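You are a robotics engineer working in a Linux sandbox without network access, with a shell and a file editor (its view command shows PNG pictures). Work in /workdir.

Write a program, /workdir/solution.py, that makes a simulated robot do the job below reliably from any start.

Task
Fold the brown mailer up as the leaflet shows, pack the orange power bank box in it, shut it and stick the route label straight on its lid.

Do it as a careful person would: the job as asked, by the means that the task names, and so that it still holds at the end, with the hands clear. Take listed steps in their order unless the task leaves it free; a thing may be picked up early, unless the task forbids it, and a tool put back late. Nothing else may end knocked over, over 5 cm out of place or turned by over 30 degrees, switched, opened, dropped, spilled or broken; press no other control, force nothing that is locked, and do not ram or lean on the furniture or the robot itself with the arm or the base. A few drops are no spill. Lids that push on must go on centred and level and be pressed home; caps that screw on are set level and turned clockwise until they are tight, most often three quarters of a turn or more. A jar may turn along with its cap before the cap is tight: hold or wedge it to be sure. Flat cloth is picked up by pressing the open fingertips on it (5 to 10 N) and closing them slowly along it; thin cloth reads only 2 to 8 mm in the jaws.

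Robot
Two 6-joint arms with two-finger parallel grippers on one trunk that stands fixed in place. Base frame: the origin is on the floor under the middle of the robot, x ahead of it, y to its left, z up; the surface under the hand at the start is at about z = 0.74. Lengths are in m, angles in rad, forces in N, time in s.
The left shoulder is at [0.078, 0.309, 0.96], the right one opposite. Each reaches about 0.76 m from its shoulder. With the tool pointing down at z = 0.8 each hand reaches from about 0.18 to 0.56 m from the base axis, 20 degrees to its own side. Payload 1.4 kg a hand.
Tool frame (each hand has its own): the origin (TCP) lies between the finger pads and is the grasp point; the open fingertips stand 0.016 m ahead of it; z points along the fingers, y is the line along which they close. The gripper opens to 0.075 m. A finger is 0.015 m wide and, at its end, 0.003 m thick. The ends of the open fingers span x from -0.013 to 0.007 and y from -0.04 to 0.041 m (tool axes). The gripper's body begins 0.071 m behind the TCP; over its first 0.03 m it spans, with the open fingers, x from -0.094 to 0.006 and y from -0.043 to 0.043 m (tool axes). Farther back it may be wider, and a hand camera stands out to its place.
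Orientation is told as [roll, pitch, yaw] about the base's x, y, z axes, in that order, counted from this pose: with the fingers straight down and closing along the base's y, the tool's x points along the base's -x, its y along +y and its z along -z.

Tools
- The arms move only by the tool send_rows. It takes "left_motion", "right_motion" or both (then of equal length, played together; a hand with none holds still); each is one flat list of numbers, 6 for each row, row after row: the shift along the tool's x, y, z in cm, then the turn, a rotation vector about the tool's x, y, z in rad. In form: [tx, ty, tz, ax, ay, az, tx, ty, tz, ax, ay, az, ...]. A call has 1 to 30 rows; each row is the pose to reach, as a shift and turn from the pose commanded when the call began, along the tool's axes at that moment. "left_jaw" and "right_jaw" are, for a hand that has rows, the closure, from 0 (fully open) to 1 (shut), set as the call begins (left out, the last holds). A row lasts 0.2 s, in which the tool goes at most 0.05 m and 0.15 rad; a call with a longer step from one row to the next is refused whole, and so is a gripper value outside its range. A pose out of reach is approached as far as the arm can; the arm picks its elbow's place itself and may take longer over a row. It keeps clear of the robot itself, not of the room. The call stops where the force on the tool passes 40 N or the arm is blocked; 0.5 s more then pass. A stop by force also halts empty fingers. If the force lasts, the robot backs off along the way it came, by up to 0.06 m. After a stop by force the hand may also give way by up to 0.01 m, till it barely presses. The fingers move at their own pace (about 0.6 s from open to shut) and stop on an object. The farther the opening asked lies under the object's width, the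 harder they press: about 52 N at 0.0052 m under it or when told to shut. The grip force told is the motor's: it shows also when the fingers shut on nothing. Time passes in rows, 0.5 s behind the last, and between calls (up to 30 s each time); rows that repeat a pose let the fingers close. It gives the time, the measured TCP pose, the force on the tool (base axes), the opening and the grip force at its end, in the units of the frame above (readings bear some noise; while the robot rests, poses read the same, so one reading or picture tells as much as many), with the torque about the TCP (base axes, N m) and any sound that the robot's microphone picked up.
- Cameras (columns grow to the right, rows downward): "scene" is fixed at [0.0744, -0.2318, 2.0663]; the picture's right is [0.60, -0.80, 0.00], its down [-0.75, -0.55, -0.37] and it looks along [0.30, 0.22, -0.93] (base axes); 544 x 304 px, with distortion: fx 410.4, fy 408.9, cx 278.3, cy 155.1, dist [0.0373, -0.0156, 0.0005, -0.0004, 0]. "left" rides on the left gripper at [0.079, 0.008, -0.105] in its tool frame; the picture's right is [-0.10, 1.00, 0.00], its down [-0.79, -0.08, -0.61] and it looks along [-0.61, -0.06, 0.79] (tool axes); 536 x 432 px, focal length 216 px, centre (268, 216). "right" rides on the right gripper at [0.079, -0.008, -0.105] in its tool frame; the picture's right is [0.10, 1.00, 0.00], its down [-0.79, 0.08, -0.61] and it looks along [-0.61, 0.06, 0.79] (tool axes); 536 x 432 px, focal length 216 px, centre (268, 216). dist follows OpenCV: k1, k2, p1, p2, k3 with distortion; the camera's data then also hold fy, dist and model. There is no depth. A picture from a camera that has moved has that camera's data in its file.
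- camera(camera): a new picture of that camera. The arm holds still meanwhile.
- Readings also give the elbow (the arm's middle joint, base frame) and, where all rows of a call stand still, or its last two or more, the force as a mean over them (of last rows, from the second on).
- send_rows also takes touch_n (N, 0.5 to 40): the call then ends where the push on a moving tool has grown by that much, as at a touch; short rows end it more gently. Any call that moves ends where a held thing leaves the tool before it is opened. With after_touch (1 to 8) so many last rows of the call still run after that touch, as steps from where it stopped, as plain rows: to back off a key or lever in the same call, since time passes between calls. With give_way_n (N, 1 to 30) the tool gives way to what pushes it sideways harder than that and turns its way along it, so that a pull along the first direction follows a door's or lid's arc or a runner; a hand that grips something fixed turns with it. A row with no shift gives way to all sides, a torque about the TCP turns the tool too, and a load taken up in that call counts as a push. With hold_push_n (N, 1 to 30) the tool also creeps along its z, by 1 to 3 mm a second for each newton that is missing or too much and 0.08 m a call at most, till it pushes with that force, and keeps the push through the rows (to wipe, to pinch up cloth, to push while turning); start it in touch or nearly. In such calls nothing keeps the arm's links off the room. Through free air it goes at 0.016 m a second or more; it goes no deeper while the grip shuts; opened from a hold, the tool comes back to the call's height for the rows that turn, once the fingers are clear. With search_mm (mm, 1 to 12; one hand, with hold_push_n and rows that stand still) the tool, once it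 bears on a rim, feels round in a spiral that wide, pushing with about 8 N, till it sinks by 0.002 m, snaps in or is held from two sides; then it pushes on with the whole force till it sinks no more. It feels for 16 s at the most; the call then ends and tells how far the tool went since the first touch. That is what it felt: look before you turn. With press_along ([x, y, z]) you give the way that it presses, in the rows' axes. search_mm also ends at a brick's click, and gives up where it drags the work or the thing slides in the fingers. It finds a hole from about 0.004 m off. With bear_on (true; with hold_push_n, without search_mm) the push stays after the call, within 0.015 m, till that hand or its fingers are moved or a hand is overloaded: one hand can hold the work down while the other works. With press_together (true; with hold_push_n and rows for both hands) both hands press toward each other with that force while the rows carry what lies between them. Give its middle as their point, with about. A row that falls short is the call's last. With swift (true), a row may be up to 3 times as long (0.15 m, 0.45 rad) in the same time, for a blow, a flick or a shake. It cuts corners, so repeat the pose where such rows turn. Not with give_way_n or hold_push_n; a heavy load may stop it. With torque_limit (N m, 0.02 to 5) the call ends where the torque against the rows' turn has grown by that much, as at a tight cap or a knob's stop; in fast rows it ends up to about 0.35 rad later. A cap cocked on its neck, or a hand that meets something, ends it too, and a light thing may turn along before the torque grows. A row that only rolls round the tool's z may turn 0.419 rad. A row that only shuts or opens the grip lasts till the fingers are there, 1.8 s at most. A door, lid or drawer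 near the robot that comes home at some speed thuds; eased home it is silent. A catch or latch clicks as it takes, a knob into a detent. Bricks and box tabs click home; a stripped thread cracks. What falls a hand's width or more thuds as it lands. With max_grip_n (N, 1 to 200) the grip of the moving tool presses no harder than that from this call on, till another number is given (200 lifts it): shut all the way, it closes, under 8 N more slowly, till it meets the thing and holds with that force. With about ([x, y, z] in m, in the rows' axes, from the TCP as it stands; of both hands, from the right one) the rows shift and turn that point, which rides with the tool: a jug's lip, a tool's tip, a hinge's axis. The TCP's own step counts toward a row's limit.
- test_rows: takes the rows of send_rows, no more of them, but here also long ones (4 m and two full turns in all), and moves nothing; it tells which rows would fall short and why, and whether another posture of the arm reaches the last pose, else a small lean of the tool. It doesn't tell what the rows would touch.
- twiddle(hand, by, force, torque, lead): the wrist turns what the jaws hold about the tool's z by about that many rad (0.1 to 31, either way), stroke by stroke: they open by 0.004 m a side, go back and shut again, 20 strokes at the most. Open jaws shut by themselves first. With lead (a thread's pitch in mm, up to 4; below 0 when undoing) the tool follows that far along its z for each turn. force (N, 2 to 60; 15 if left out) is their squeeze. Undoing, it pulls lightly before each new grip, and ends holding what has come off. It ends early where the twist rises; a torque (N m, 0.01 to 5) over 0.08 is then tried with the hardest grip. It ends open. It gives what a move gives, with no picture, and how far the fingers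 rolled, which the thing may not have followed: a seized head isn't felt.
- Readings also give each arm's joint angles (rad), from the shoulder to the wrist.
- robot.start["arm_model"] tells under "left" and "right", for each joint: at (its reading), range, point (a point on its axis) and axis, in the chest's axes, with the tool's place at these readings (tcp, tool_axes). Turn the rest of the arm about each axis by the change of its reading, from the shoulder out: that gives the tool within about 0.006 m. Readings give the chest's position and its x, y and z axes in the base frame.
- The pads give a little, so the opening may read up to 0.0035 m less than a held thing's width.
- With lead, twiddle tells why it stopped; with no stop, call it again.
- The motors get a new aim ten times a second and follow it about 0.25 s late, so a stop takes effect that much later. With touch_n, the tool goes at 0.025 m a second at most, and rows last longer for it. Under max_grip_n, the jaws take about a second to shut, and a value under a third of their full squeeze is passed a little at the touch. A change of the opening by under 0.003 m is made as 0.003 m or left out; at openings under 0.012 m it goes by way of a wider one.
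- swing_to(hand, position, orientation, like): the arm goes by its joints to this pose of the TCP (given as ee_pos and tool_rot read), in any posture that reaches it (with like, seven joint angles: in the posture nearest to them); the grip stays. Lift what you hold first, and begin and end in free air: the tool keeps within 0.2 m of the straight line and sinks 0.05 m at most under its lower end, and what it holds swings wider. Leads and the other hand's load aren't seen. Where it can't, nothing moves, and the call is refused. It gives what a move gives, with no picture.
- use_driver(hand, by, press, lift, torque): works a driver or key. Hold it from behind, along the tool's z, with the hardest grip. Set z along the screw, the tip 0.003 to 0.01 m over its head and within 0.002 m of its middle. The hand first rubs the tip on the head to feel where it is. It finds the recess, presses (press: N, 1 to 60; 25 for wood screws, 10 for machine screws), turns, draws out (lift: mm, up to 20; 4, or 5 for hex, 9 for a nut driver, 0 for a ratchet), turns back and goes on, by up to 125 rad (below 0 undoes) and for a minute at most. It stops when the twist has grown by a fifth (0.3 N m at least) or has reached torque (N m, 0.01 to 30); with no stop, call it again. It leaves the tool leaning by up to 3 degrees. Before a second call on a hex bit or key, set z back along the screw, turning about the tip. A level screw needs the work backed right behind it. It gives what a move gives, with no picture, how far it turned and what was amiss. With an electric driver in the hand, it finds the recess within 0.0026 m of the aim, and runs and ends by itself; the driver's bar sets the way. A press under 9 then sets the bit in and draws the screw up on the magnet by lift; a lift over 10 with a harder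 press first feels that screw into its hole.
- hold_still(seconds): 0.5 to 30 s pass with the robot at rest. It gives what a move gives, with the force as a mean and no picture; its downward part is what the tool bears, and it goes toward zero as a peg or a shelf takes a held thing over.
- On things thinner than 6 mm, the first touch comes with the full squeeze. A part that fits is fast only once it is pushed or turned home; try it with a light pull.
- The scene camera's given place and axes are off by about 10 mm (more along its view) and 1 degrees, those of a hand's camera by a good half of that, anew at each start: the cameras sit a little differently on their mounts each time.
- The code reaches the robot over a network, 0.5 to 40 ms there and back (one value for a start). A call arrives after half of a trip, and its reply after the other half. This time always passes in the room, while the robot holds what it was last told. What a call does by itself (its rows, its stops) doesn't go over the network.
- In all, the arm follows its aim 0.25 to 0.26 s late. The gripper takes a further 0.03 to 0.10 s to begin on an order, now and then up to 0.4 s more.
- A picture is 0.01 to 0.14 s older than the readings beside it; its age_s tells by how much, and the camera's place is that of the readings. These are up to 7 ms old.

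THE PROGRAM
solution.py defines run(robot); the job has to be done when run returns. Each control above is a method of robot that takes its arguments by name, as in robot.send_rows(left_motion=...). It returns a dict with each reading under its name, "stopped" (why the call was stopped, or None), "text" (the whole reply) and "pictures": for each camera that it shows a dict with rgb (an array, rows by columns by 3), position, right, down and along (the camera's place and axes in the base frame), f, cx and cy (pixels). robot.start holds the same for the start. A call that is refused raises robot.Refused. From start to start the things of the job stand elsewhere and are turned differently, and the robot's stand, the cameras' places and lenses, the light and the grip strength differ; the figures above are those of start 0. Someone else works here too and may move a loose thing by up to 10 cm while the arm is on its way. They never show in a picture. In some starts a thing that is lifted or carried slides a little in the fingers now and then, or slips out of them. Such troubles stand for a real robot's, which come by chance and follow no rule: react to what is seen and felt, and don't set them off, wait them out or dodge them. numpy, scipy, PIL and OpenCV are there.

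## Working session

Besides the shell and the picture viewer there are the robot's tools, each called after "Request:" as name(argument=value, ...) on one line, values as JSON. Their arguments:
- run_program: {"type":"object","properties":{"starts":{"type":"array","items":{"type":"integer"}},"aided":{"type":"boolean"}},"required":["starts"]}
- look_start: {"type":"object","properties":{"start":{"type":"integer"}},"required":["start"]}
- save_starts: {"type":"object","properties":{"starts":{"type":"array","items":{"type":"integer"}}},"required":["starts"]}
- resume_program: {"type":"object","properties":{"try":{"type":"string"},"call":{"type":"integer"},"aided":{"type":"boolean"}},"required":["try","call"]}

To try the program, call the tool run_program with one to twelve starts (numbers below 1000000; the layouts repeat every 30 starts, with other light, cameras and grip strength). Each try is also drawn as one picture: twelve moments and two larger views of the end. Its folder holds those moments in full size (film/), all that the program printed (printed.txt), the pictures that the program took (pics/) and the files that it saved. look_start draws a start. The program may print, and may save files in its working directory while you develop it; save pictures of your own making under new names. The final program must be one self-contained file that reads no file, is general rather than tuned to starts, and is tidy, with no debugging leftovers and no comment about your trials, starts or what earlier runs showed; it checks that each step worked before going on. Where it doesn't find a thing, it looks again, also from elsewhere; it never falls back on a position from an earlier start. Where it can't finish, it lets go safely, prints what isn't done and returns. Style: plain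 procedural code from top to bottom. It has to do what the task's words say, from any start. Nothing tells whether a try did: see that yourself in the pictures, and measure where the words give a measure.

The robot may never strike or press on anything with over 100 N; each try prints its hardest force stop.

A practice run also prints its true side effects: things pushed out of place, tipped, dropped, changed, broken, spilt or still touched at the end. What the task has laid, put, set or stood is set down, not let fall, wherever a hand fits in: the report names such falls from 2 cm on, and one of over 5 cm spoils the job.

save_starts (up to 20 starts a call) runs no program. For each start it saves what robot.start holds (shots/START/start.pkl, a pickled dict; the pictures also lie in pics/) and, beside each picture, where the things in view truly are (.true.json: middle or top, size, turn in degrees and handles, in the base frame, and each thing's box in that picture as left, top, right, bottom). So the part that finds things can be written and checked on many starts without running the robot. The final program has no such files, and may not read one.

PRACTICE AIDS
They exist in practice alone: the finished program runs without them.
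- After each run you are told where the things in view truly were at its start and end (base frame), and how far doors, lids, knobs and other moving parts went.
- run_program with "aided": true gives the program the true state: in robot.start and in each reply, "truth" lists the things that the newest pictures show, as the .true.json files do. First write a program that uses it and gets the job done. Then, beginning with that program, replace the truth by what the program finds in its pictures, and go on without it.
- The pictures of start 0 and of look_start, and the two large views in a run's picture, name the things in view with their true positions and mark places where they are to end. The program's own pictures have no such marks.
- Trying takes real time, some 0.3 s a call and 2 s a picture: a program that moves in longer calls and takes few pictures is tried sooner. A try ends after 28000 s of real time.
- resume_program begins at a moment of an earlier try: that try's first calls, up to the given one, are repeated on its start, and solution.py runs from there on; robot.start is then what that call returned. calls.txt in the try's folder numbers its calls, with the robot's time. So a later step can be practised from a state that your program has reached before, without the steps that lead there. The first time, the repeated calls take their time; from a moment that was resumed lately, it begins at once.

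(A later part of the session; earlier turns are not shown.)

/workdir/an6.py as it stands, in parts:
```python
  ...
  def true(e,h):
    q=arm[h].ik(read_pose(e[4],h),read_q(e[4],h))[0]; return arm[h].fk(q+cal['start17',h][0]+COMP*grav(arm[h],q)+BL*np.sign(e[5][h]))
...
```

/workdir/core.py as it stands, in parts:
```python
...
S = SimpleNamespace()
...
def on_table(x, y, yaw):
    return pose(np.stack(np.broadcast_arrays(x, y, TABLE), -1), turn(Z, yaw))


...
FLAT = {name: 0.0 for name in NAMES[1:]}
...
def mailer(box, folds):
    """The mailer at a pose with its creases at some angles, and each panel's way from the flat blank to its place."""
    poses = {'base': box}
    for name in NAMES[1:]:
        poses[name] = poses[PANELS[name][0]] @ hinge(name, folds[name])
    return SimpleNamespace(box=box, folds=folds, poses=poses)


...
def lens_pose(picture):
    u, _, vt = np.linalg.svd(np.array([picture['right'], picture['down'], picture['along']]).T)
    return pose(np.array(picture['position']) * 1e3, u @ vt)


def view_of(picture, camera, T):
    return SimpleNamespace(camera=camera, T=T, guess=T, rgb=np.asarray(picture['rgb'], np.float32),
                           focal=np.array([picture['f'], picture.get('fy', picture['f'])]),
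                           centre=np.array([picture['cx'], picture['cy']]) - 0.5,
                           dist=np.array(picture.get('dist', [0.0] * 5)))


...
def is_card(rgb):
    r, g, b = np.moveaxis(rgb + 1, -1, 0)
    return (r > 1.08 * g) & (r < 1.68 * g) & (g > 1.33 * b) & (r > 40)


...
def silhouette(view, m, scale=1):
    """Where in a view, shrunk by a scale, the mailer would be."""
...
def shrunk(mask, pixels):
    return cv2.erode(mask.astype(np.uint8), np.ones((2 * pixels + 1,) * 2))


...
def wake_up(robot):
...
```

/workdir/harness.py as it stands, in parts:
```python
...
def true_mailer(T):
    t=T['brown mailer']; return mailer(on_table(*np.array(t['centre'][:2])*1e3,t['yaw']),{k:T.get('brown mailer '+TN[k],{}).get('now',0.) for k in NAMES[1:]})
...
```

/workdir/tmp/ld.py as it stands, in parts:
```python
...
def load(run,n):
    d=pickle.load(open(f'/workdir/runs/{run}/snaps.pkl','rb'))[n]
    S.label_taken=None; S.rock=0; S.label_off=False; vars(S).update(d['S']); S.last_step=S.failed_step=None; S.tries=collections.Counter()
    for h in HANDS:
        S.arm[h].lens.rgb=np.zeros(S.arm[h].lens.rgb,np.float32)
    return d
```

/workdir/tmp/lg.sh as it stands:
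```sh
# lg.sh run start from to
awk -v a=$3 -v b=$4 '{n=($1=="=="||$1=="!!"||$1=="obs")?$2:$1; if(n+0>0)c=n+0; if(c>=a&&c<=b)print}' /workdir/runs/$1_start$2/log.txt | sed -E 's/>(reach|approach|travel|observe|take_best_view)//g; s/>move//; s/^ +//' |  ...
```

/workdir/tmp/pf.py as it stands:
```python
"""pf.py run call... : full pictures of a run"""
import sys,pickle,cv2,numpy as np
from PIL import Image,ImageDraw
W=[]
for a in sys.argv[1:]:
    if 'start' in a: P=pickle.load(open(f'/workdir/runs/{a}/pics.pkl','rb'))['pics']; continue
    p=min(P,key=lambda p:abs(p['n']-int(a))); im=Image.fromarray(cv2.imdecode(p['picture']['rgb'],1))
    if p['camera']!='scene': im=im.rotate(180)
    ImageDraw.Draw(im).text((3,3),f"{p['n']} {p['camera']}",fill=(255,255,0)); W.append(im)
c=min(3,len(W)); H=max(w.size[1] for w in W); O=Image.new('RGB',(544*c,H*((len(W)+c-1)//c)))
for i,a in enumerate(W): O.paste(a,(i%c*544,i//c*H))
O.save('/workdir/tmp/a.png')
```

```bash
cd /workdir; bash tmp/lg.sh 105 103 70 150 170 | head -60; head -c 1500 runs/105_start147/log.txt | head -20; grep -n "calib\|!!" runs/105_start147/log.txt | head; python tmp/pf.py 105_start147 8 80 105_start103 77 84 116 100
```

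```text
71 measure_up:2884>calibrate r(74,-46,100)e(1,0,-1)g75/0 
72 measure_up:2884>calibrate>sight_blank>wait 
74 measure_up:2884>calibrate>park r(549,21,232)e(1,1,2)g75/0 
calibration 20 [True, True] misfit 0.68 err(1,0,-0) fr0/0?
== 82 park_bank at (491,-25,-123) t=137 cpu=17
plan 21 side=-1 lean=6 x=469 y=549 turned=-1
83 fold_walls:2902>park_bank>take_bank l(-129,-172,76)e(-3,-2,0)g75/0 
85 fold_walls:2902>park_bank>take_bank l(-130,-172,30)e(-3,-1,19)g75/0 bank(457,243,755,-1,0)
86 fold_walls:2902>park_bank>take_bank>grasp>set_jaws l(-130,-169,8)e(-1,-3,-3)g0/0 bank(458,213,765,-6,90)
87 fold_walls:2902>park_bank>take_bank>grasp>wait 
!! 87 park_bank went wrong: the left hand got no proper grip
88 fold_walls:2902>with_both_hands>back_off l(-130,-169,8)e(-1,-3,-3)g0/0 
89 fold_walls:2902>with_both_hands>back_off>set_jaws l(-130,-169,8)e(-1,-3,-3)g0/0 
90 fold_walls:2902>with_both_hands>back_off l(-129,-172,69)e(0,-2,1)g0/0 
91 fold_walls:2902>with_both_hands>back_off r(552,23,236)e(2,-1,4)g75/0 
92 fold_walls:2902>with_both_hands>back_off>set_jaws r(552,23,236)e(2,-1,4)g75/0 
93 fold_walls:2902>take_stock l(27,-21,74)e(-4,-4,5)g0/0 
obs 95 sl err(2,0,-0) fr0/-1
97 fold_walls:2902>take_stock>find>park_free_hands>park l(-282,-549,231)e(-1,0,2)g0/0 
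99 fold_walls:2902>take_stock>find l(-216,-288,229)e(-1,0,-1)g0/0 
101 fold_walls:2902>take_stock>find>park_free_hands>park l(-283,-548,228)e(0,1,-1)g0/0 
102 fold_walls:2902>take_stock>find>park_free_hands>park l(-282,-546,228)e(1,-1,-1)g0/0 
103 fold_walls:2902>take_stock>find r(318,41,281)e(-2,-1,-1)g75/0 
105 fold_walls:2902>take_stock>find>park_free_hands>park r(551,21,231)e(1,0,-0)g75/0 
106 fold_walls:2902>take_stock>find l(-173,-262,283)e(-1,3,-0)g0/0 
108 fold_walls:2902>take_stock>find>park_free_hands>park l(-280,-545,229)e(1,-3,1)g0/0 
109 fold_walls:2902>take_stock>find r(280,40,230)e(-1,-1,-2)g75/0 
111 fold_walls:2902>with_both_hands>park r(551,21,230)e(1,0,-1)g75/0 
112 fold_walls:2902>take_stock r(73,68,61)e(-4,-0,-3)g75/0 
obs 114 sr err(0,-0,-0) fr0/-0
== 114 park_bank at (493,-25,-123) t=213 cpu=21
plan 21 side=-1 lean=6 x=469 y=552 turned=0
115 fold_walls:2902>park_bank>take_bank l(-186,-163,75)e(-1,-5,-1)g75/0 
!! 116 park_bank went wrong: the power bank box is not where it was
117 fold_walls:2902>with_both_hands>back_off l(-186,-163,75)e(-1,-5,-1)g75/0 
118 fold_walls:2902>with_both_hands>back_off>set_jaws l(-186,-163,75)e(-1,-5,-1)g75/0 
119 fold_walls:2902>with_both_hands>back_off r(72,68,61)e(-3,0,-2)g75/0 
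120 fold_walls:2902>with_both_hands>back_off>set_jaws r(73,67,60)e(-4,0,-3)g75/0 
121 fold_walls:2902>take_stock r(70,69,62)e(-2,-0,-1)g75/0 
obs 124 slr err(0,-0,-0) fr0/0
126 fold_walls:2902>take_stock>find>park_free_hands>park l(-280,-550,230)e(-4,-0,1)g75/0 
127 fold_walls:2902>take_stock>find>park_free_hands>park r(552,22,233)e(1,-1,2)g75/0 
129 fold_walls:2902>take_stock>find l(-291,-357,208)e(-0,-0,-0)g75/0 
131 fold_walls:2902>take_stock>find>park_free_hands>park l(-282,-547,229)e(0,0,0)g75/0 
132 fold_walls:2902>take_stock>find r(369,109,195)e(-12,-18,-2)g75/0 L5:12 
133 fold_walls:2902>take_stock>find r(348,108,196)e(-1,-1,-1)g75/0 
135 fold_walls:2902>take_stock>find>park_free_hands>park r(546,27,227)e(9,1,-4)g75/0 L5:11 
136 fold_walls:2902>take_stock>find>park_free_hands>park r(551,21,232)e(0,-0,1)g75/0 
137 fold_walls:2902>take_stock>find l(-170,-265,250)e(15,110,-14)g75/0 L0:41 
138 fold_walls:2902>take_stock>find l(-70,-217,264)e(2,-1,-0)g75/0 
140 fold_walls:2902>take_stock>find>park_free_hands>park l(-290,-480,229)e(61,-30,1)g75/0 L0:41 
141 fold_walls:2902>take_stock>find>park_free_hands>park l(-282,-547,229)e(1,-0,0)g75/0 
142 fold_walls:2902>take_stock>find r(186,-34,213)e(-2,3,-2)g75/0 
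144 fold_walls:2902>with_both_hands>park r(551,21,232)e(1,0,1)g75/0 
145 fold_walls:2902>take_stock r(72,66,61)e(-5,0,-2)g75/0 
obs 147 sr err(0,-0,-0) fr0/0
== 147 park_bank at (493,-25,-123) t=282 cpu=26
plan 21 side=-1 lean=5 x=468 y=547 turned=-2
148 fold_walls:2902>park_bank>take_bank l(-183,-165,77)e(-2,-5,1)g75/0 
!! 149 park_bank went wrong: the power bank box is not where it was
  1 measure_up:2884>calibrate>survey>park>travel l(404,514,233)e(0,0,-0)g75/0 bank(462,384,755,-85,0) label(364,-382,815,-121,0)
  2 measure_up:2884>calibrate>survey>park>travel>command_anew 
  3 measure_up:2884>calibrate>survey>park>travel r(-546,62,235)e(-0,-1,2)g75/0 
  4 measure_up:2884>calibrate>survey>park>travel>command_anew 
  10 measure_up:2884>calibrate>survey>find>travel l(345,126,231)e(-1,-1,-1)g75/0 
  11 measure_up:2884>calibrate>survey>find>travel l(346,124,232)e(1,-1,0)g75/0 
  13 measure_up:2884>calibrate>survey>find>park_free_hands>park>travel l(404,515,233)e(-1,1,0)g75/0 
  14 measure_up:2884>calibrate>survey>find>park_free_hands>park>travel l(404,514,233)e(0,1,-0)g75/0 
  15 measure_up:2884>calibrate>survey>find>travel r(-412,-98,201)e(-2,0,-2)g75/0 
  17 measure_up:2884>calibrate>survey>find>park_free_hands>park>travel r(-545,61,234)e(1,-0,1)g75/0 
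  18 measure_up:2884>calibrate>survey>find>travel l(139,80,203)e(-3,-1,-0)g75/0 
  21 measure_up:2884>calibrate>travel l(-11,65,138)e(1,1,0)g75/0 
  22 measure_up:2884>calibrate>sight_blank>wait 
  24 measure_up:2884>calibrate>travel l(166,238,171)e(-1,-1,0)g75/0 
  25 measure_up:2884>calibrate>sight_blank>wait 
  27 measure_up:2884>calibrate>travel l(100,133,174)e(-1,-1,0)g75/0 
  28 measure_up:2884>calibrate>sight_blank>wait 
  30 measure_up:2884>calibrate>travel l(17,120,114)e(5,-2,1)g75/0 
  31 measure_up:2884>calibrate>sight_blank>wait 
  33 measure_up:2884>calibrate>travel l(-66,35,134)e(-2,-1,0)g75/0 
1:  1 measure_up:2884>calibrate>survey>park>travel l(404,514,233)e(0,0,-0)g75/0 bank(462,384,755,-85,0) label(364,-382,815,-121,0)
2:  2 measure_up:2884>calibrate>survey>park>travel>command_anew 
3:  3 measure_up:2884>calibrate>survey>park>travel r(-546,62,235)e(-0,-1,2)g75/0 
4:  4 measure_up:2884>calibrate>survey>park>travel>command_anew 
5:  10 measure_up:2884>calibrate>survey>find>travel l(345,126,231)e(-1,-1,-1)g75/0 
6:  11 measure_up:2884>calibrate>survey>find>travel l(346,124,232)e(1,-1,0)g75/0 
7:  13 measure_up:2884>calibrate>survey>find>park_free_hands>park>travel l(404,515,233)e(-1,1,0)g75/0 
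8:  14 measure_up:2884>calibrate>survey>find>park_free_hands>park>travel l(404,514,233)e(0,1,-0)g75/0 
9:  15 measure_up:2884>calibrate>survey>find>travel r(-412,-98,201)e(-2,0,-2)g75/0 
10:  17 measure_up:2884>calibrate>survey>find>park_free_hands>park>travel r(-545,61,234)e(1,-0,1)g75/0 
```

View /workdir/tmp/a.png

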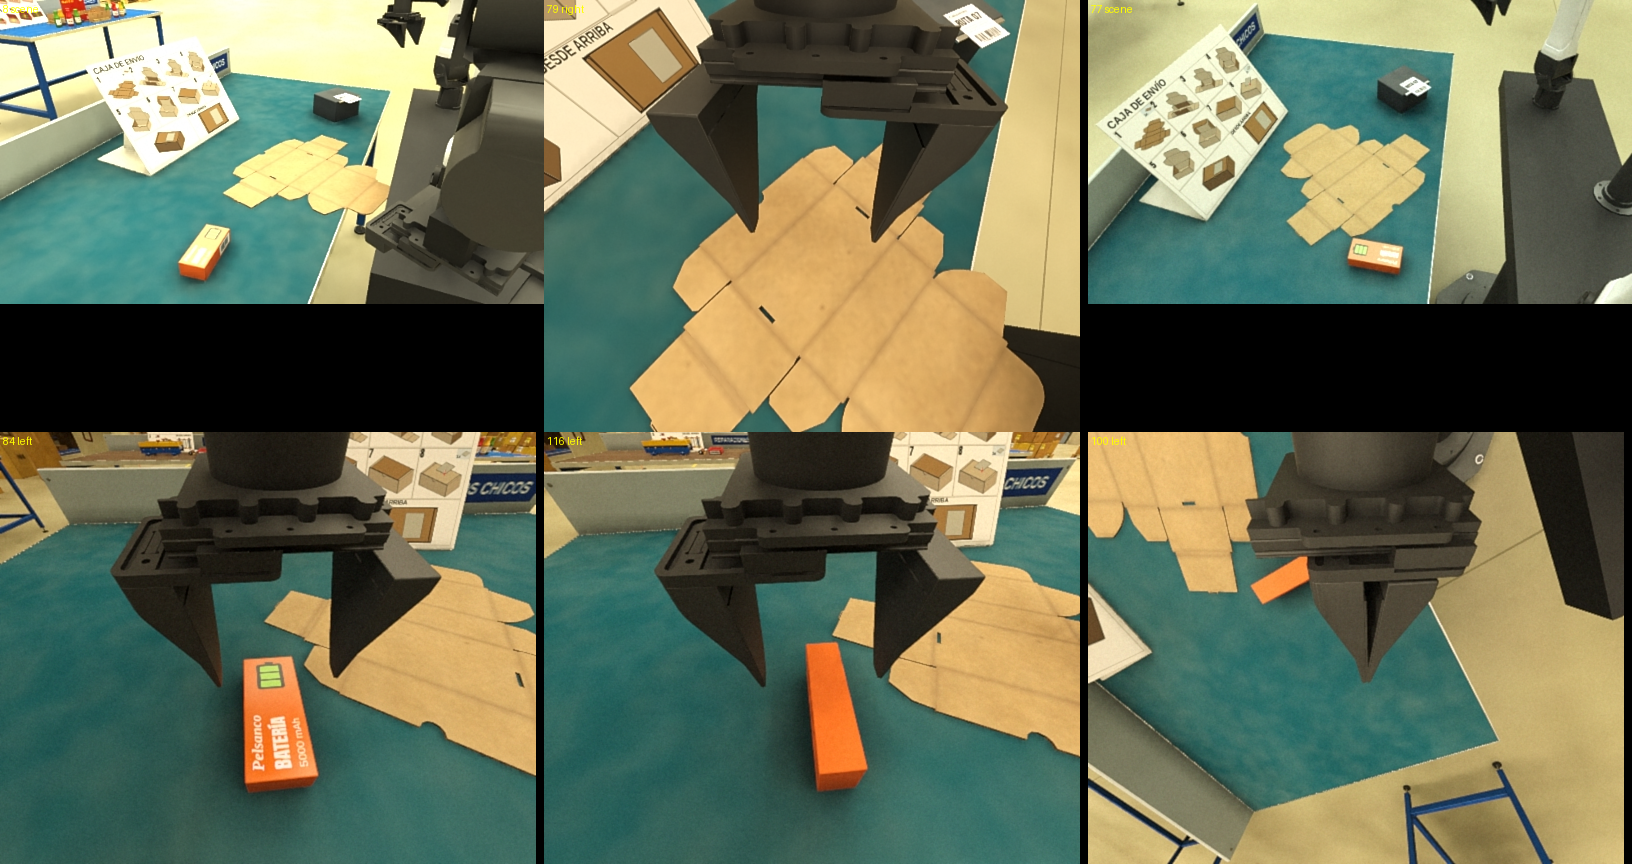

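```bash
cd /workdir && sed -n 108,354p src/d_vision.py
```

```text
# ---------------------------------------------------------------- seeing the mailer

def list_edges():
    """Points along the panels' edges on the flat blank, their outward normals and their panels."""
    points, normals, owners = [], [], []
    for index, outline in enumerate(OUTLINE.values()):
        for a, b in zip(outline, np.roll(outline, -1, 0)):
            length = np.linalg.norm(b - a)
            if length > 7.5:
                for t in np.linspace(3 / length, 1 - 3 / length, int(length / 4)):
                    points.append(a + (b - a) * t)
                    normals.append(np.cross(b - a, Z) / length)
                    owners.append(index)
    return np.array(points), np.array(normals), np.array(owners)


def draw_blank():
    """A map of the flat blank, a pixel a millimetre, that tells the panel at each place."""
    plan = np.full((560, 560), -1, np.int16)
    for index, outline in enumerate(OUTLINE.values()):
        cv2.fillPoly(plan, [np.round((outline[:, :2] + 279.5) * 16).astype(np.int32)], index, shift=4)
    return plan


def list_carriers():
    """carriers[i, j] tells whether the crease of panel j moves panel i."""
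    carriers = np.eye(len(NAMES), dtype=bool)
    for i, name in enumerate(NAMES[1:], 1):
        carriers[i] |= carriers[NAMES.index(PANELS[name][0])]
    return carriers


EDGE_POINTS, EDGE_NORMALS, EDGE_OWNERS = list_edges()
PLAN = draw_blank()
CARRIERS = list_carriers()


def edge_places(m):
    poses = np.array(list(m.poses.values()))[EDGE_OWNERS]
    return rotated(poses[:, :3, :3], EDGE_POINTS) + poses[:, :3, 3]


def first_hits(poses, eye, points):
    """Along rays from the eye through points: the first panel met (or -1), and how far away it is."""
    rays = unit(points - eye)
    local = inverse(poses)
    origins = local[:, :3, :3] @ eye + local[:, :3, 3]
    directions = rays @ np.swapaxes(local[:, :3, :3], 1, 2)
    reach = (CARD / 2 - origins[:, 2:]) / (directions[..., 2] + 1e-9)
    places = np.clip(origins[:, None, :2] + directions[..., :2] * reach[..., None] + 280, 0, 559).astype(int)
    reach[(PLAN[places[..., 1], places[..., 0]] != np.arange(len(poses))[:, None]) | (reach < 0)] = np.inf
    return np.where(np.isfinite(reach.min(0)), reach.argmin(0), -1), reach.min(0)


def visible_edges(view, m, chosen=slice(None)):
    """The edge points that a view shows: place, panel, pixel, outward direction, and if no panel is behind them."""
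    poses, eye, owners = np.array(list(m.poses.values())), view.T[:3, 3], EDGE_OWNERS[chosen]
    R = poses[owners, :3, :3]
    points = np.einsum('nij,nj->ni', R, EDGE_POINTS[chosen]) + poses[owners, :3, 3]
    normals, faces = np.einsum('nij,nj->ni', R, EDGE_NORMALS[chosen]), R[:, :, 2]
    facing, tangents = ((eye - points) * faces).sum(1), np.cross(normals, faces)
    points = points - faces * (np.sign(facing * ((eye - points) * normals).sum(1)) * CARD / 2)[:, None]
    across = unit(np.cross(tangents, points - eye))
    across *= np.sign((across * normals).sum(1))[:, None]
    pixels, depth = project(view, points)
    distance = np.linalg.norm(points - eye, axis=1)
    _, nearest = first_hits(poses, eye, points)
    behind, beyond = first_hits(poses, eye, points + across * np.maximum(4, 3 * depth / view.focal[0])[:, None])
    outward = unit(project(view, points + tangents)[0] - pixels + 1e-9)[:, ::-1] * [1, -1]
    outward *= np.sign((outward * (project(view, points + across)[0] - pixels)).sum(1))[:, None]
    size = np.array(view.rgb.shape[1::-1])
    keep = (depth > 30) & (nearest > distance - 8) & (pixels > 2).all(1) & (pixels < size - 3).all(1)
    keep &= (behind < 0) | (beyond > distance + 10)
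    return SimpleNamespace(points=points[keep], owners=owners[keep], pixels=pixels[keep], outward=outward[keep],
                           clear=behind[keep] < 0)


def measure_edges(view, edges, reach):
    """How far outward of each edge point, in pixels, the card ends; and how much that can be trusted.

    An edge against the table counts fully. One against anything else counts a little, and only from close by.
    """
    offsets = np.arange(-reach - 3, reach + 3.01, 0.5)
    colours = sample(view.rgb, edges.pixels[:, None] + edges.outward[:, None] * offsets[:, None])
    card, n = is_card(colours[:, :-12]), np.arange(len(colours))
    warmth, shade = colours[..., 0] - 0.8 * colours[..., 1], np.log(colours + 12)
    outer = (warmth[:, 4:-8] - warmth[:, 8:-4]) / 8
    inner = np.abs(shade[:, 4:-8] - shade[:, 8:-4]).mean(-1) / 0.1
    misses, trust = np.zeros(len(n)), np.zeros(len(n))
    for step, fitting, worth in ((inner, card & (reach < 5) & (view.camera != 'scene'), 0.1),
                                 (outer, card & is_table(colours[:, 12:]) & edges.clear[:, None], 1)):
        k = (step * fitting / (1 + (offsets[6:-6] / reach) ** 2))[:, 1:-1].argmax(1) + 1
        a, b, c = step[n, k - 1], step[n, k], step[n, k + 1]
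        found = fitting[n, k] & (b > 1)
        misses[found] = (offsets[k + 6] + 0.25 * np.clip((a - c) / np.minimum(a - 2 * b + c, -1e-6), -2, 2))[found]
        trust[found] = worth
    return misses, trust


def edge_rates(view, edges, m):
    """How the edges move outward in the picture with the camera's twist, and with the mailer's twist and creases."""
    here = edges.points
    gradient = np.stack([((project(view, here + 0.1 * axis)[0] - edges.pixels) * edges.outward).sum(1) / 0.1
                         for axis in (X, Y, Z)], -1)
    camera = -np.c_[gradient, np.cross(here - view.T[:3, 3], gradient)]
    whole = np.c_[gradient, np.cross(here - m.box[:3, 3], gradient)]
    creases = [np.cross(here - apply(T, CREASE[name]), gradient) @ T[:3, :3] @ np.cross(OUTWARD[name], Z)
               for name, T in m.poses.items()]
    return camera, np.c_[whole, (np.radians(creases).T * CARRIERS[edges.owners])[:, 1:]]


def spreads(mm, degrees):
    return np.maximum(np.r_[np.broadcast_to(mm, 3), np.radians(np.broadcast_to(degrees, 3))], 1e-5)


def varied(m, x):
    """The mailer with its pose and its creases changed by the numbers in x."""
    return mailer(nudged(m.box, x[:6]), {name: m.folds[name] + change for name, change in zip(NAMES[1:], x[6:])})


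def fit_mailer(views, m, spread, camera_spreads, reaches, begin=0):
    """Fit the mailer's pose, its creases and the cameras' poses to the edges in some views.

    The spreads say how far each may be from what is given. The views' poses are changed in place.
    """
    shared, spread = len(spread), np.hstack([spread, *camera_spreads])
    x = np.hstack([np.zeros(shared) + begin] + [difference(view.T, view.guess) for view in views])
    for reach in reaches:
        now, rates, misses, trusts = varied(m, x), [], [], []
        for i, view in enumerate(views):
            edges = visible_edges(view, now)
            miss, trust = measure_edges(view, edges, reach / 2 + 1 if view.camera == 'scene' else reach)
            rate = np.zeros((len(miss), len(x)))
            rate[:, shared + 6 * i:shared + 6 * i + 6], rate[:, :shared] = edge_rates(view, edges, now)
            rates.append(rate)
            misses.append(miss)
            trusts.append(trust)
        J, miss, trust, step = np.vstack(rates), np.concatenate(misses), np.concatenate(trusts), np.zeros(len(x))
        for scale in (reach / 2, reach / 3, reach / 5, reach / 6):
            weight = 0.5 * trust / (1 + ((miss - J @ step) / scale) ** 2) / max(1, reach / 4) ** 2
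            information = (J.T * weight) @ J + np.diag(spread ** -2.0)
            step = np.linalg.solve(information, J.T @ (weight * miss) - x / spread ** 2)
        x += step
        for i, view in enumerate(views):
            view.T = nudged(view.guess, x[shared + 6 * i:shared + 6 * i + 6])
    good = np.abs(miss - J @ step)[trust == 1] < 0.8
    return SimpleNamespace(mailer=varied(m, x), changes=x[:shared], count=good.sum(), share=good.sum() / max(len(good), 1),
                           covariance=np.linalg.inv(information))


def search_mailer(view, m, stages):
    """Where on the table a view shows the mailer, folded as it is given."""
    def outline(box):
        edges = visible_edges(view, moved(m, box), slice(None, None, 3))
        return edges.points[edges.clear], edges.outward[edges.clear]

    card = is_card(view.rgb)
    return search_outline(view, m.box, outline, card, is_table(view.rgb) + 0.3 * ~card, stages)


def silhouette(view, m, scale=1):
    """Where in a view, shrunk by a scale, the mailer would be."""
    pixels, depth = project(view, corners_of(m))
    pixels, first = np.round(((pixels + 0.5) / scale - 0.5) * 16).astype(np.int32), 0
    mask = np.zeros(np.array(view.rgb.shape[:2]) // scale, np.uint8)
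    for outline in OUTLINE.values():
        own, first = slice(first, first + len(outline)), first + len(outline)
        if depth[own].min() > 5:
            cv2.fillPoly(mask, [pixels[own]], 1, shift=4)
    return mask


def shrunk(mask, pixels):
    return cv2.erode(mask.astype(np.uint8), np.ones((2 * pixels + 1,) * 2))


def table_behind(eye, rays):
    """Whether rays from an eye end on the table, short of the leaflet."""
    ends = eye + unit(rays) * (TABLE - eye[2]) / np.minimum(unit(rays)[..., 2:], -1e-3)
    return (within_table(ends) > 10) & (ends[..., 0] < S.things['leaflet'][0][0, 3] - 90)


def evidence_in(view, m):
    """At half size, how much each pixel speaks for the mailer. Off the table only the card's very hue counts."""
    size, card = np.array(view.rgb.shape[1::-1]) // 2, is_card(view.rgb)
    hue = view.rgb[..., 0] / (view.rgb[..., 1] + 1) - 1
    alike = card & (hue > 0.65 * np.median(np.r_[hue[card & (silhouette(view, m) > 0)], 0.25]))
    card, alike, table = (cv2.resize(shrunk(mask, 1).astype(np.float32), size, interpolation=cv2.INTER_AREA)
                          for mask in (card, alike, is_table(view.rgb)))
    pixels = 2 * np.stack(np.meshgrid(*map(np.arange, size)), -1) + 0.5
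    rays = np.dstack([(pixels - view.centre) / view.focal, np.ones(card.shape)]) @ view.T[:3, :3].T
    card = np.where(table_behind(view.T[:3, 3], rays), card, 0.5 * alike)
    return ((card - table) * (2 * min(pixel_size(view, m.box), 2.5)) ** 2).astype(np.float32)


def cover(view, m):
    """How much more card than table, in square mm, a view shows where the mailer would be."""
    return cv2.sumElems(view.evidence * silhouette(view, m, 2))[0]


def misfit(view, m):
    """The share of the mailer's place in a view that shows table."""
    inside = shrunk(silhouette(view, m), 1 + int(3 / pixel_size(view, m.box))) > 0
    table, card = is_table(view.rgb[inside]).sum(), is_card(view.rgb[inside]).sum()
    return table / (table + card + 100)


def edge_support(view, m, index):
    """The same for the edges that one crease moves, by how many of them the view shows."""
    edges = visible_edges(view, m, CARRIERS[EDGE_OWNERS, index])
    profile = sample(view.shade, edges.pixels[:, None] + edges.outward[:, None] * np.arange(-3, 4)[:, None])
    steps = np.abs(profile[:, 2:] - profile[:, :-2]).max(1)
    return 25 * ((np.minimum(steps / 0.2, 1) - 0.45) * is_card(sample(view.rgb, edges.pixels - 4 * edges.outward))).sum()


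def mailer_spread(shift, turn_by, folds, slack=0.3):
    """How far the mailer, lying on the table, and its creases may be from what is expected."""
    return np.r_[spreads([shift, shift, 0.3], [0.2, 0.2, turn_by]), [folds.get(name, slack) for name in NAMES[1:]]]


def track_mailer(views, m, spread):
    """Find the mailer near where it is expected: first roughly, a number at a time, then by its edges."""
    for view in views:
        view.T = view.guess
        view.evidence, view.shade = evidence_in(view, levelled(m)), np.log(blurred(view.rgb[..., 0], 0.7) + 12)

    def scan(x, i, reach, count, close_views=()):
        def merit(x):
            now = varied(m, x)
            return (sum(cover(view, now) for view in views) - 60 * ((x / spread) ** 2).sum()
                    + sum(edge_support(view, now, i - 5) for view in close_views))
        return max((x + t * np.diag(spread)[i] for t in np.linspace(-reach, reach, count)), key=merit)

    x, loose = np.zeros(len(spread)), np.flatnonzero(spread > np.r_[spreads(2, 1), [4] * len(FLAT)])
    cameras = [spreads(1, 0.04) if view.camera == 'scene' else spreads(1.3, 0.3) for view in views]
    for reach, count in ((2.5, 11), (1.5, 9), (1, 9), (0.4, 5)):
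        for i in loose:
            x = scan(x, i, reach, count)
    x = fit_mailer(views, m, spread, cameras, (12, 9, 6, 5), x).changes
    for i in loose[loose > 5]:
        x = scan(x, i, 3, 25, [view for view in views if view.camera != 'scene'])
    fit = fit_mailer(views, m, spread, cameras, (4, 4, 3), x)
    fit.score = 30 * fit.count + sum(cover(view, fit.mailer) for view in views)
    fit.misfit = max(misfit(view, fit.mailer) for view in views)
    return fit
```

```bash
cd /workdir && cat > tmp/t_col.py <<'E'
import sys,pickle,json,glob,numpy as np
sys.path.insert(0,'/workdir')
from core import *
import harness
class R: pass
def stats(v,box,name):
    m=mailer(box,FLAT); S.mailer=m
    ins=shrunk(silhouette(v,m),3)>0
    px=v.rgb[ins]; px=px[px.max(-1)>90]
    if len(px)<50: return
    r,g,b=px.T+1
    frac=is_card(px).mean()
    if frac<.93 or np.median(r)>245: print(name,'card %.2f'%frac,np.median(px,0),'r/g',np.percentile(r/g,[5,50]).round(2),'g/b',np.percentile(g/b,[5,50]).round(2),'max',np.percentile(px,95,axis=0))
r=R(); r.start=pickle.load(open('shots/0/start.pkl','rb')); wake_up(r)
for f in sorted(glob.glob('runs/*/pics.pkl')):
    if int(f[5:8])<89: continue
    P=pickle.load(open(f,'rb'))['pics']
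    p=[p for p in P if p['camera']=='scene' and p['n']<90 and 'brown mailer' in p['truth']]
    if not p: continue
    p=p[-1]; pic=dict(p['picture']); pic['rgb']=cv2.imdecode(pic['rgb'],1)
    stats(view_of(pic,'scene',p['T']),harness.true_mailer(p['truth']).box,f[5:-9])
for d in sorted(glob.glob('shots/*')):
    st=pickle.load(open(d+'/start.pkl','rb')); t=json.load(open(d+'/pics/000_scene.true.json'))['things'][0]
    if t['name']!='brown mailer': continue
    p=st['pictures']['scene']; stats(view_of(p,'scene',lens_pose(p)),on_table(*np.array(t['centre'][:2])*1e3,t['yaw']),d)
E
python tmp/t_col.py; python - <<'E'
from PIL import Image
import numpy as np,glob
im=np.array(Image.open('/workdir/runs/105_start147/pics/008_scene.png').convert('RGB'))
for n,(x,y) in dict(floor=(300,40),floor2=(345,270),floor3=(390,70),leaf=(130,100),card=(290,170),card2=(350,195),card3=(245,190),bank=(205,245),rail=(50,160)).items(): print(n,im[y,x])
E
```

```text
098_start60 card 1.00 [246. 195. 115.] r/g [1. 1.] g/b [2. 2.] max [255. 205. 124.]
098_start71 card 1.00 [253. 208. 131.] r/g [1. 1.] g/b [2. 2.] max [255. 216. 140.]
099_start128 card 1.00 [246. 204. 127.] r/g [1. 1.] g/b [2. 2.] max [254. 213. 136.]
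100_start147 card 0.31 [253. 235. 149.] r/g [1. 1.] g/b [1. 2.] max [255. 255. 167.]
105_start147 card 0.26 [255. 245. 153.] r/g [1. 1.] g/b [2. 2.] max [255. 255. 163.]
shots/0 card 0.57 [242. 200. 129.] r/g [1. 1.] g/b [1. 1.] max [255. 249. 243.]
shots/105 card 0.81 [192. 153.  89.] r/g [1. 1.] g/b [1. 2.] max [202. 164. 103.]
shots/12 card 0.93 [205. 171.  99.] r/g [1. 1.] g/b [1. 2.] max [215. 180. 109.]
shots/154 card 0.89 [185. 154.  94.] r/g [1. 1.] g/b [1. 2.] max [193. 163. 101.]
shots/155 card 0.00 [167. 159. 105.] r/g [1. 1.] g/b [1. 2.] max [238. 255. 254.]
shots/156 card 0.97 [255. 218. 138.] r/g [1. 1.] g/b [1. 2.] max [255. 226. 145.]
shots/159 card 0.93 [209. 177. 118.] r/g [1. 1.] g/b [1. 2.] max [217. 185. 125.]
shots/16 card 0.68 [204. 175. 115.] r/g [1. 1.] g/b [1. 2.] max [246. 252. 251.]
shots/166 card 0.92 [199. 159.  92.] r/g [1. 1.] g/b [1. 2.] max [209. 169. 103.]
shots/170 card 0.00 [211. 205. 142.] r/g [0. 1.] g/b [1. 1.] max [220. 214. 152.]
shots/171 card 0.80 [255. 229. 145.] r/g [1. 1.] g/b [1. 2.] max [255. 238. 154.]
shots/172 card 0.91 [222. 186. 116.] r/g [1. 1.] g/b [1. 2.] max [231. 194. 125.]
shots/173 card 0.88 [197. 159.  99.] r/g [1. 1.] g/b [1. 2.] max [208. 170. 107.]
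shots/174 card 0.89 [232. 191. 118.] r/g [1. 1.] g/b [1. 2.] max [245. 203. 130.]
shots/18 card 0.92 [217. 190. 125.] r/g [1. 1.] g/b [1. 2.] max [226. 200. 136.]
shots/180 card 0.97 [253. 225. 144.] r/g [1. 1.] g/b [2. 2.] max [255. 232. 151.]
shots/182 card 1.00 [254. 172.  95.] r/g [1. 1.] g/b [2. 2.] max [255. 179. 102.]
shots/184 card 0.97 [248. 212. 136.] r/g [1. 1.] g/b [1. 2.] max [255. 220. 146.]
shots/190 card 0.84 [176. 149.  91.] r/g [1. 1.] g/b [1. 2.] max [184. 156. 100.]
shots/191 card 0.87 [218. 192. 123.] r/g [1. 1.] g/b [1. 2.] max [229. 202. 132.]
shots/192 card 0.83 [219. 180. 111.] r/g [1. 1.] g/b [1. 2.] max [229. 190. 121.]
shots/193 card 0.93 [219. 198. 126.] r/g [1. 1.] g/b [1. 2.] max [226. 205. 134.]
shots/194 card 0.89 [199. 165.  97.] r/g [1. 1.] g/b [1. 2.] max [210. 175. 106.]
shots/196 card 0.93 [199. 163. 102.] r/g [1. 1.] g/b [1. 2.] max [209. 173. 110.]
shots/198 card 0.81 [211. 186. 126.] r/g [1. 1.] g/b [1. 1.] max [220. 197. 145.]
shots/24 card 0.91 [217. 180. 110.] r/g [1. 1.] g/b [1. 2.] max [224. 187. 117.]
shots/25 card 0.93 [196. 167. 106.] r/g [1. 1.] g/b [1. 2.] max [204. 174. 115.]
shots/3 card 0.95 [249. 202. 126.] r/g [1. 1.] g/b [1. 2.] max [255. 211. 135.]
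shots/4 card 0.84 [230. 182. 106.] r/g [1. 1.] g/b [1. 2.] max [245. 220. 176.]
shots/500001 card 0.86 [216. 175. 111.] r/g [1. 1.] g/b [1. 2.] max [255. 253. 246.]
shots/500002 card 0.87 [202. 174. 113.] r/g [1. 1.] g/b [1. 2.] max [213. 185. 123.]
shots/500009 card 0.88 [207. 167.  99.] r/g [0. 1.] g/b [1. 2.] max [217. 177. 110.]
shots/500010 card 0.97 [253. 209. 133.] r/g [1. 1.] g/b [1. 2.] max [255. 219. 143.]
shots/7 card 0.92 [205. 168. 103.] r/g [1. 1.] g/b [1. 2.] max [213. 177. 112.]
shots/90016 card 0.80 [209. 170. 107.] r/g [1. 1.] g/b [1. 2.] max [250. 249. 246.]
shots/90017 card 0.00 [255. 255. 225.] r/g [1. 1.] g/b [1. 1.] max [255. 255. 237.]
shots/90018 card 1.00 [255. 205. 126.] r/g [1. 1.] g/b [2. 2.] max [255. 212. 133.]
shots/90019 card 0.88 [236. 197. 122.] r/g [1. 1.] g/b [1. 2.] max [253. 250. 213.]
floor [255 255 215]
floor2 [217 204 141]
floor3 [254 254 184]
leaf [255 255 250]
card [254 253 157]
card2 [255 228 139]
card3 [254 254 162]
bank [254 254 169]
rail [147 154 121]
```

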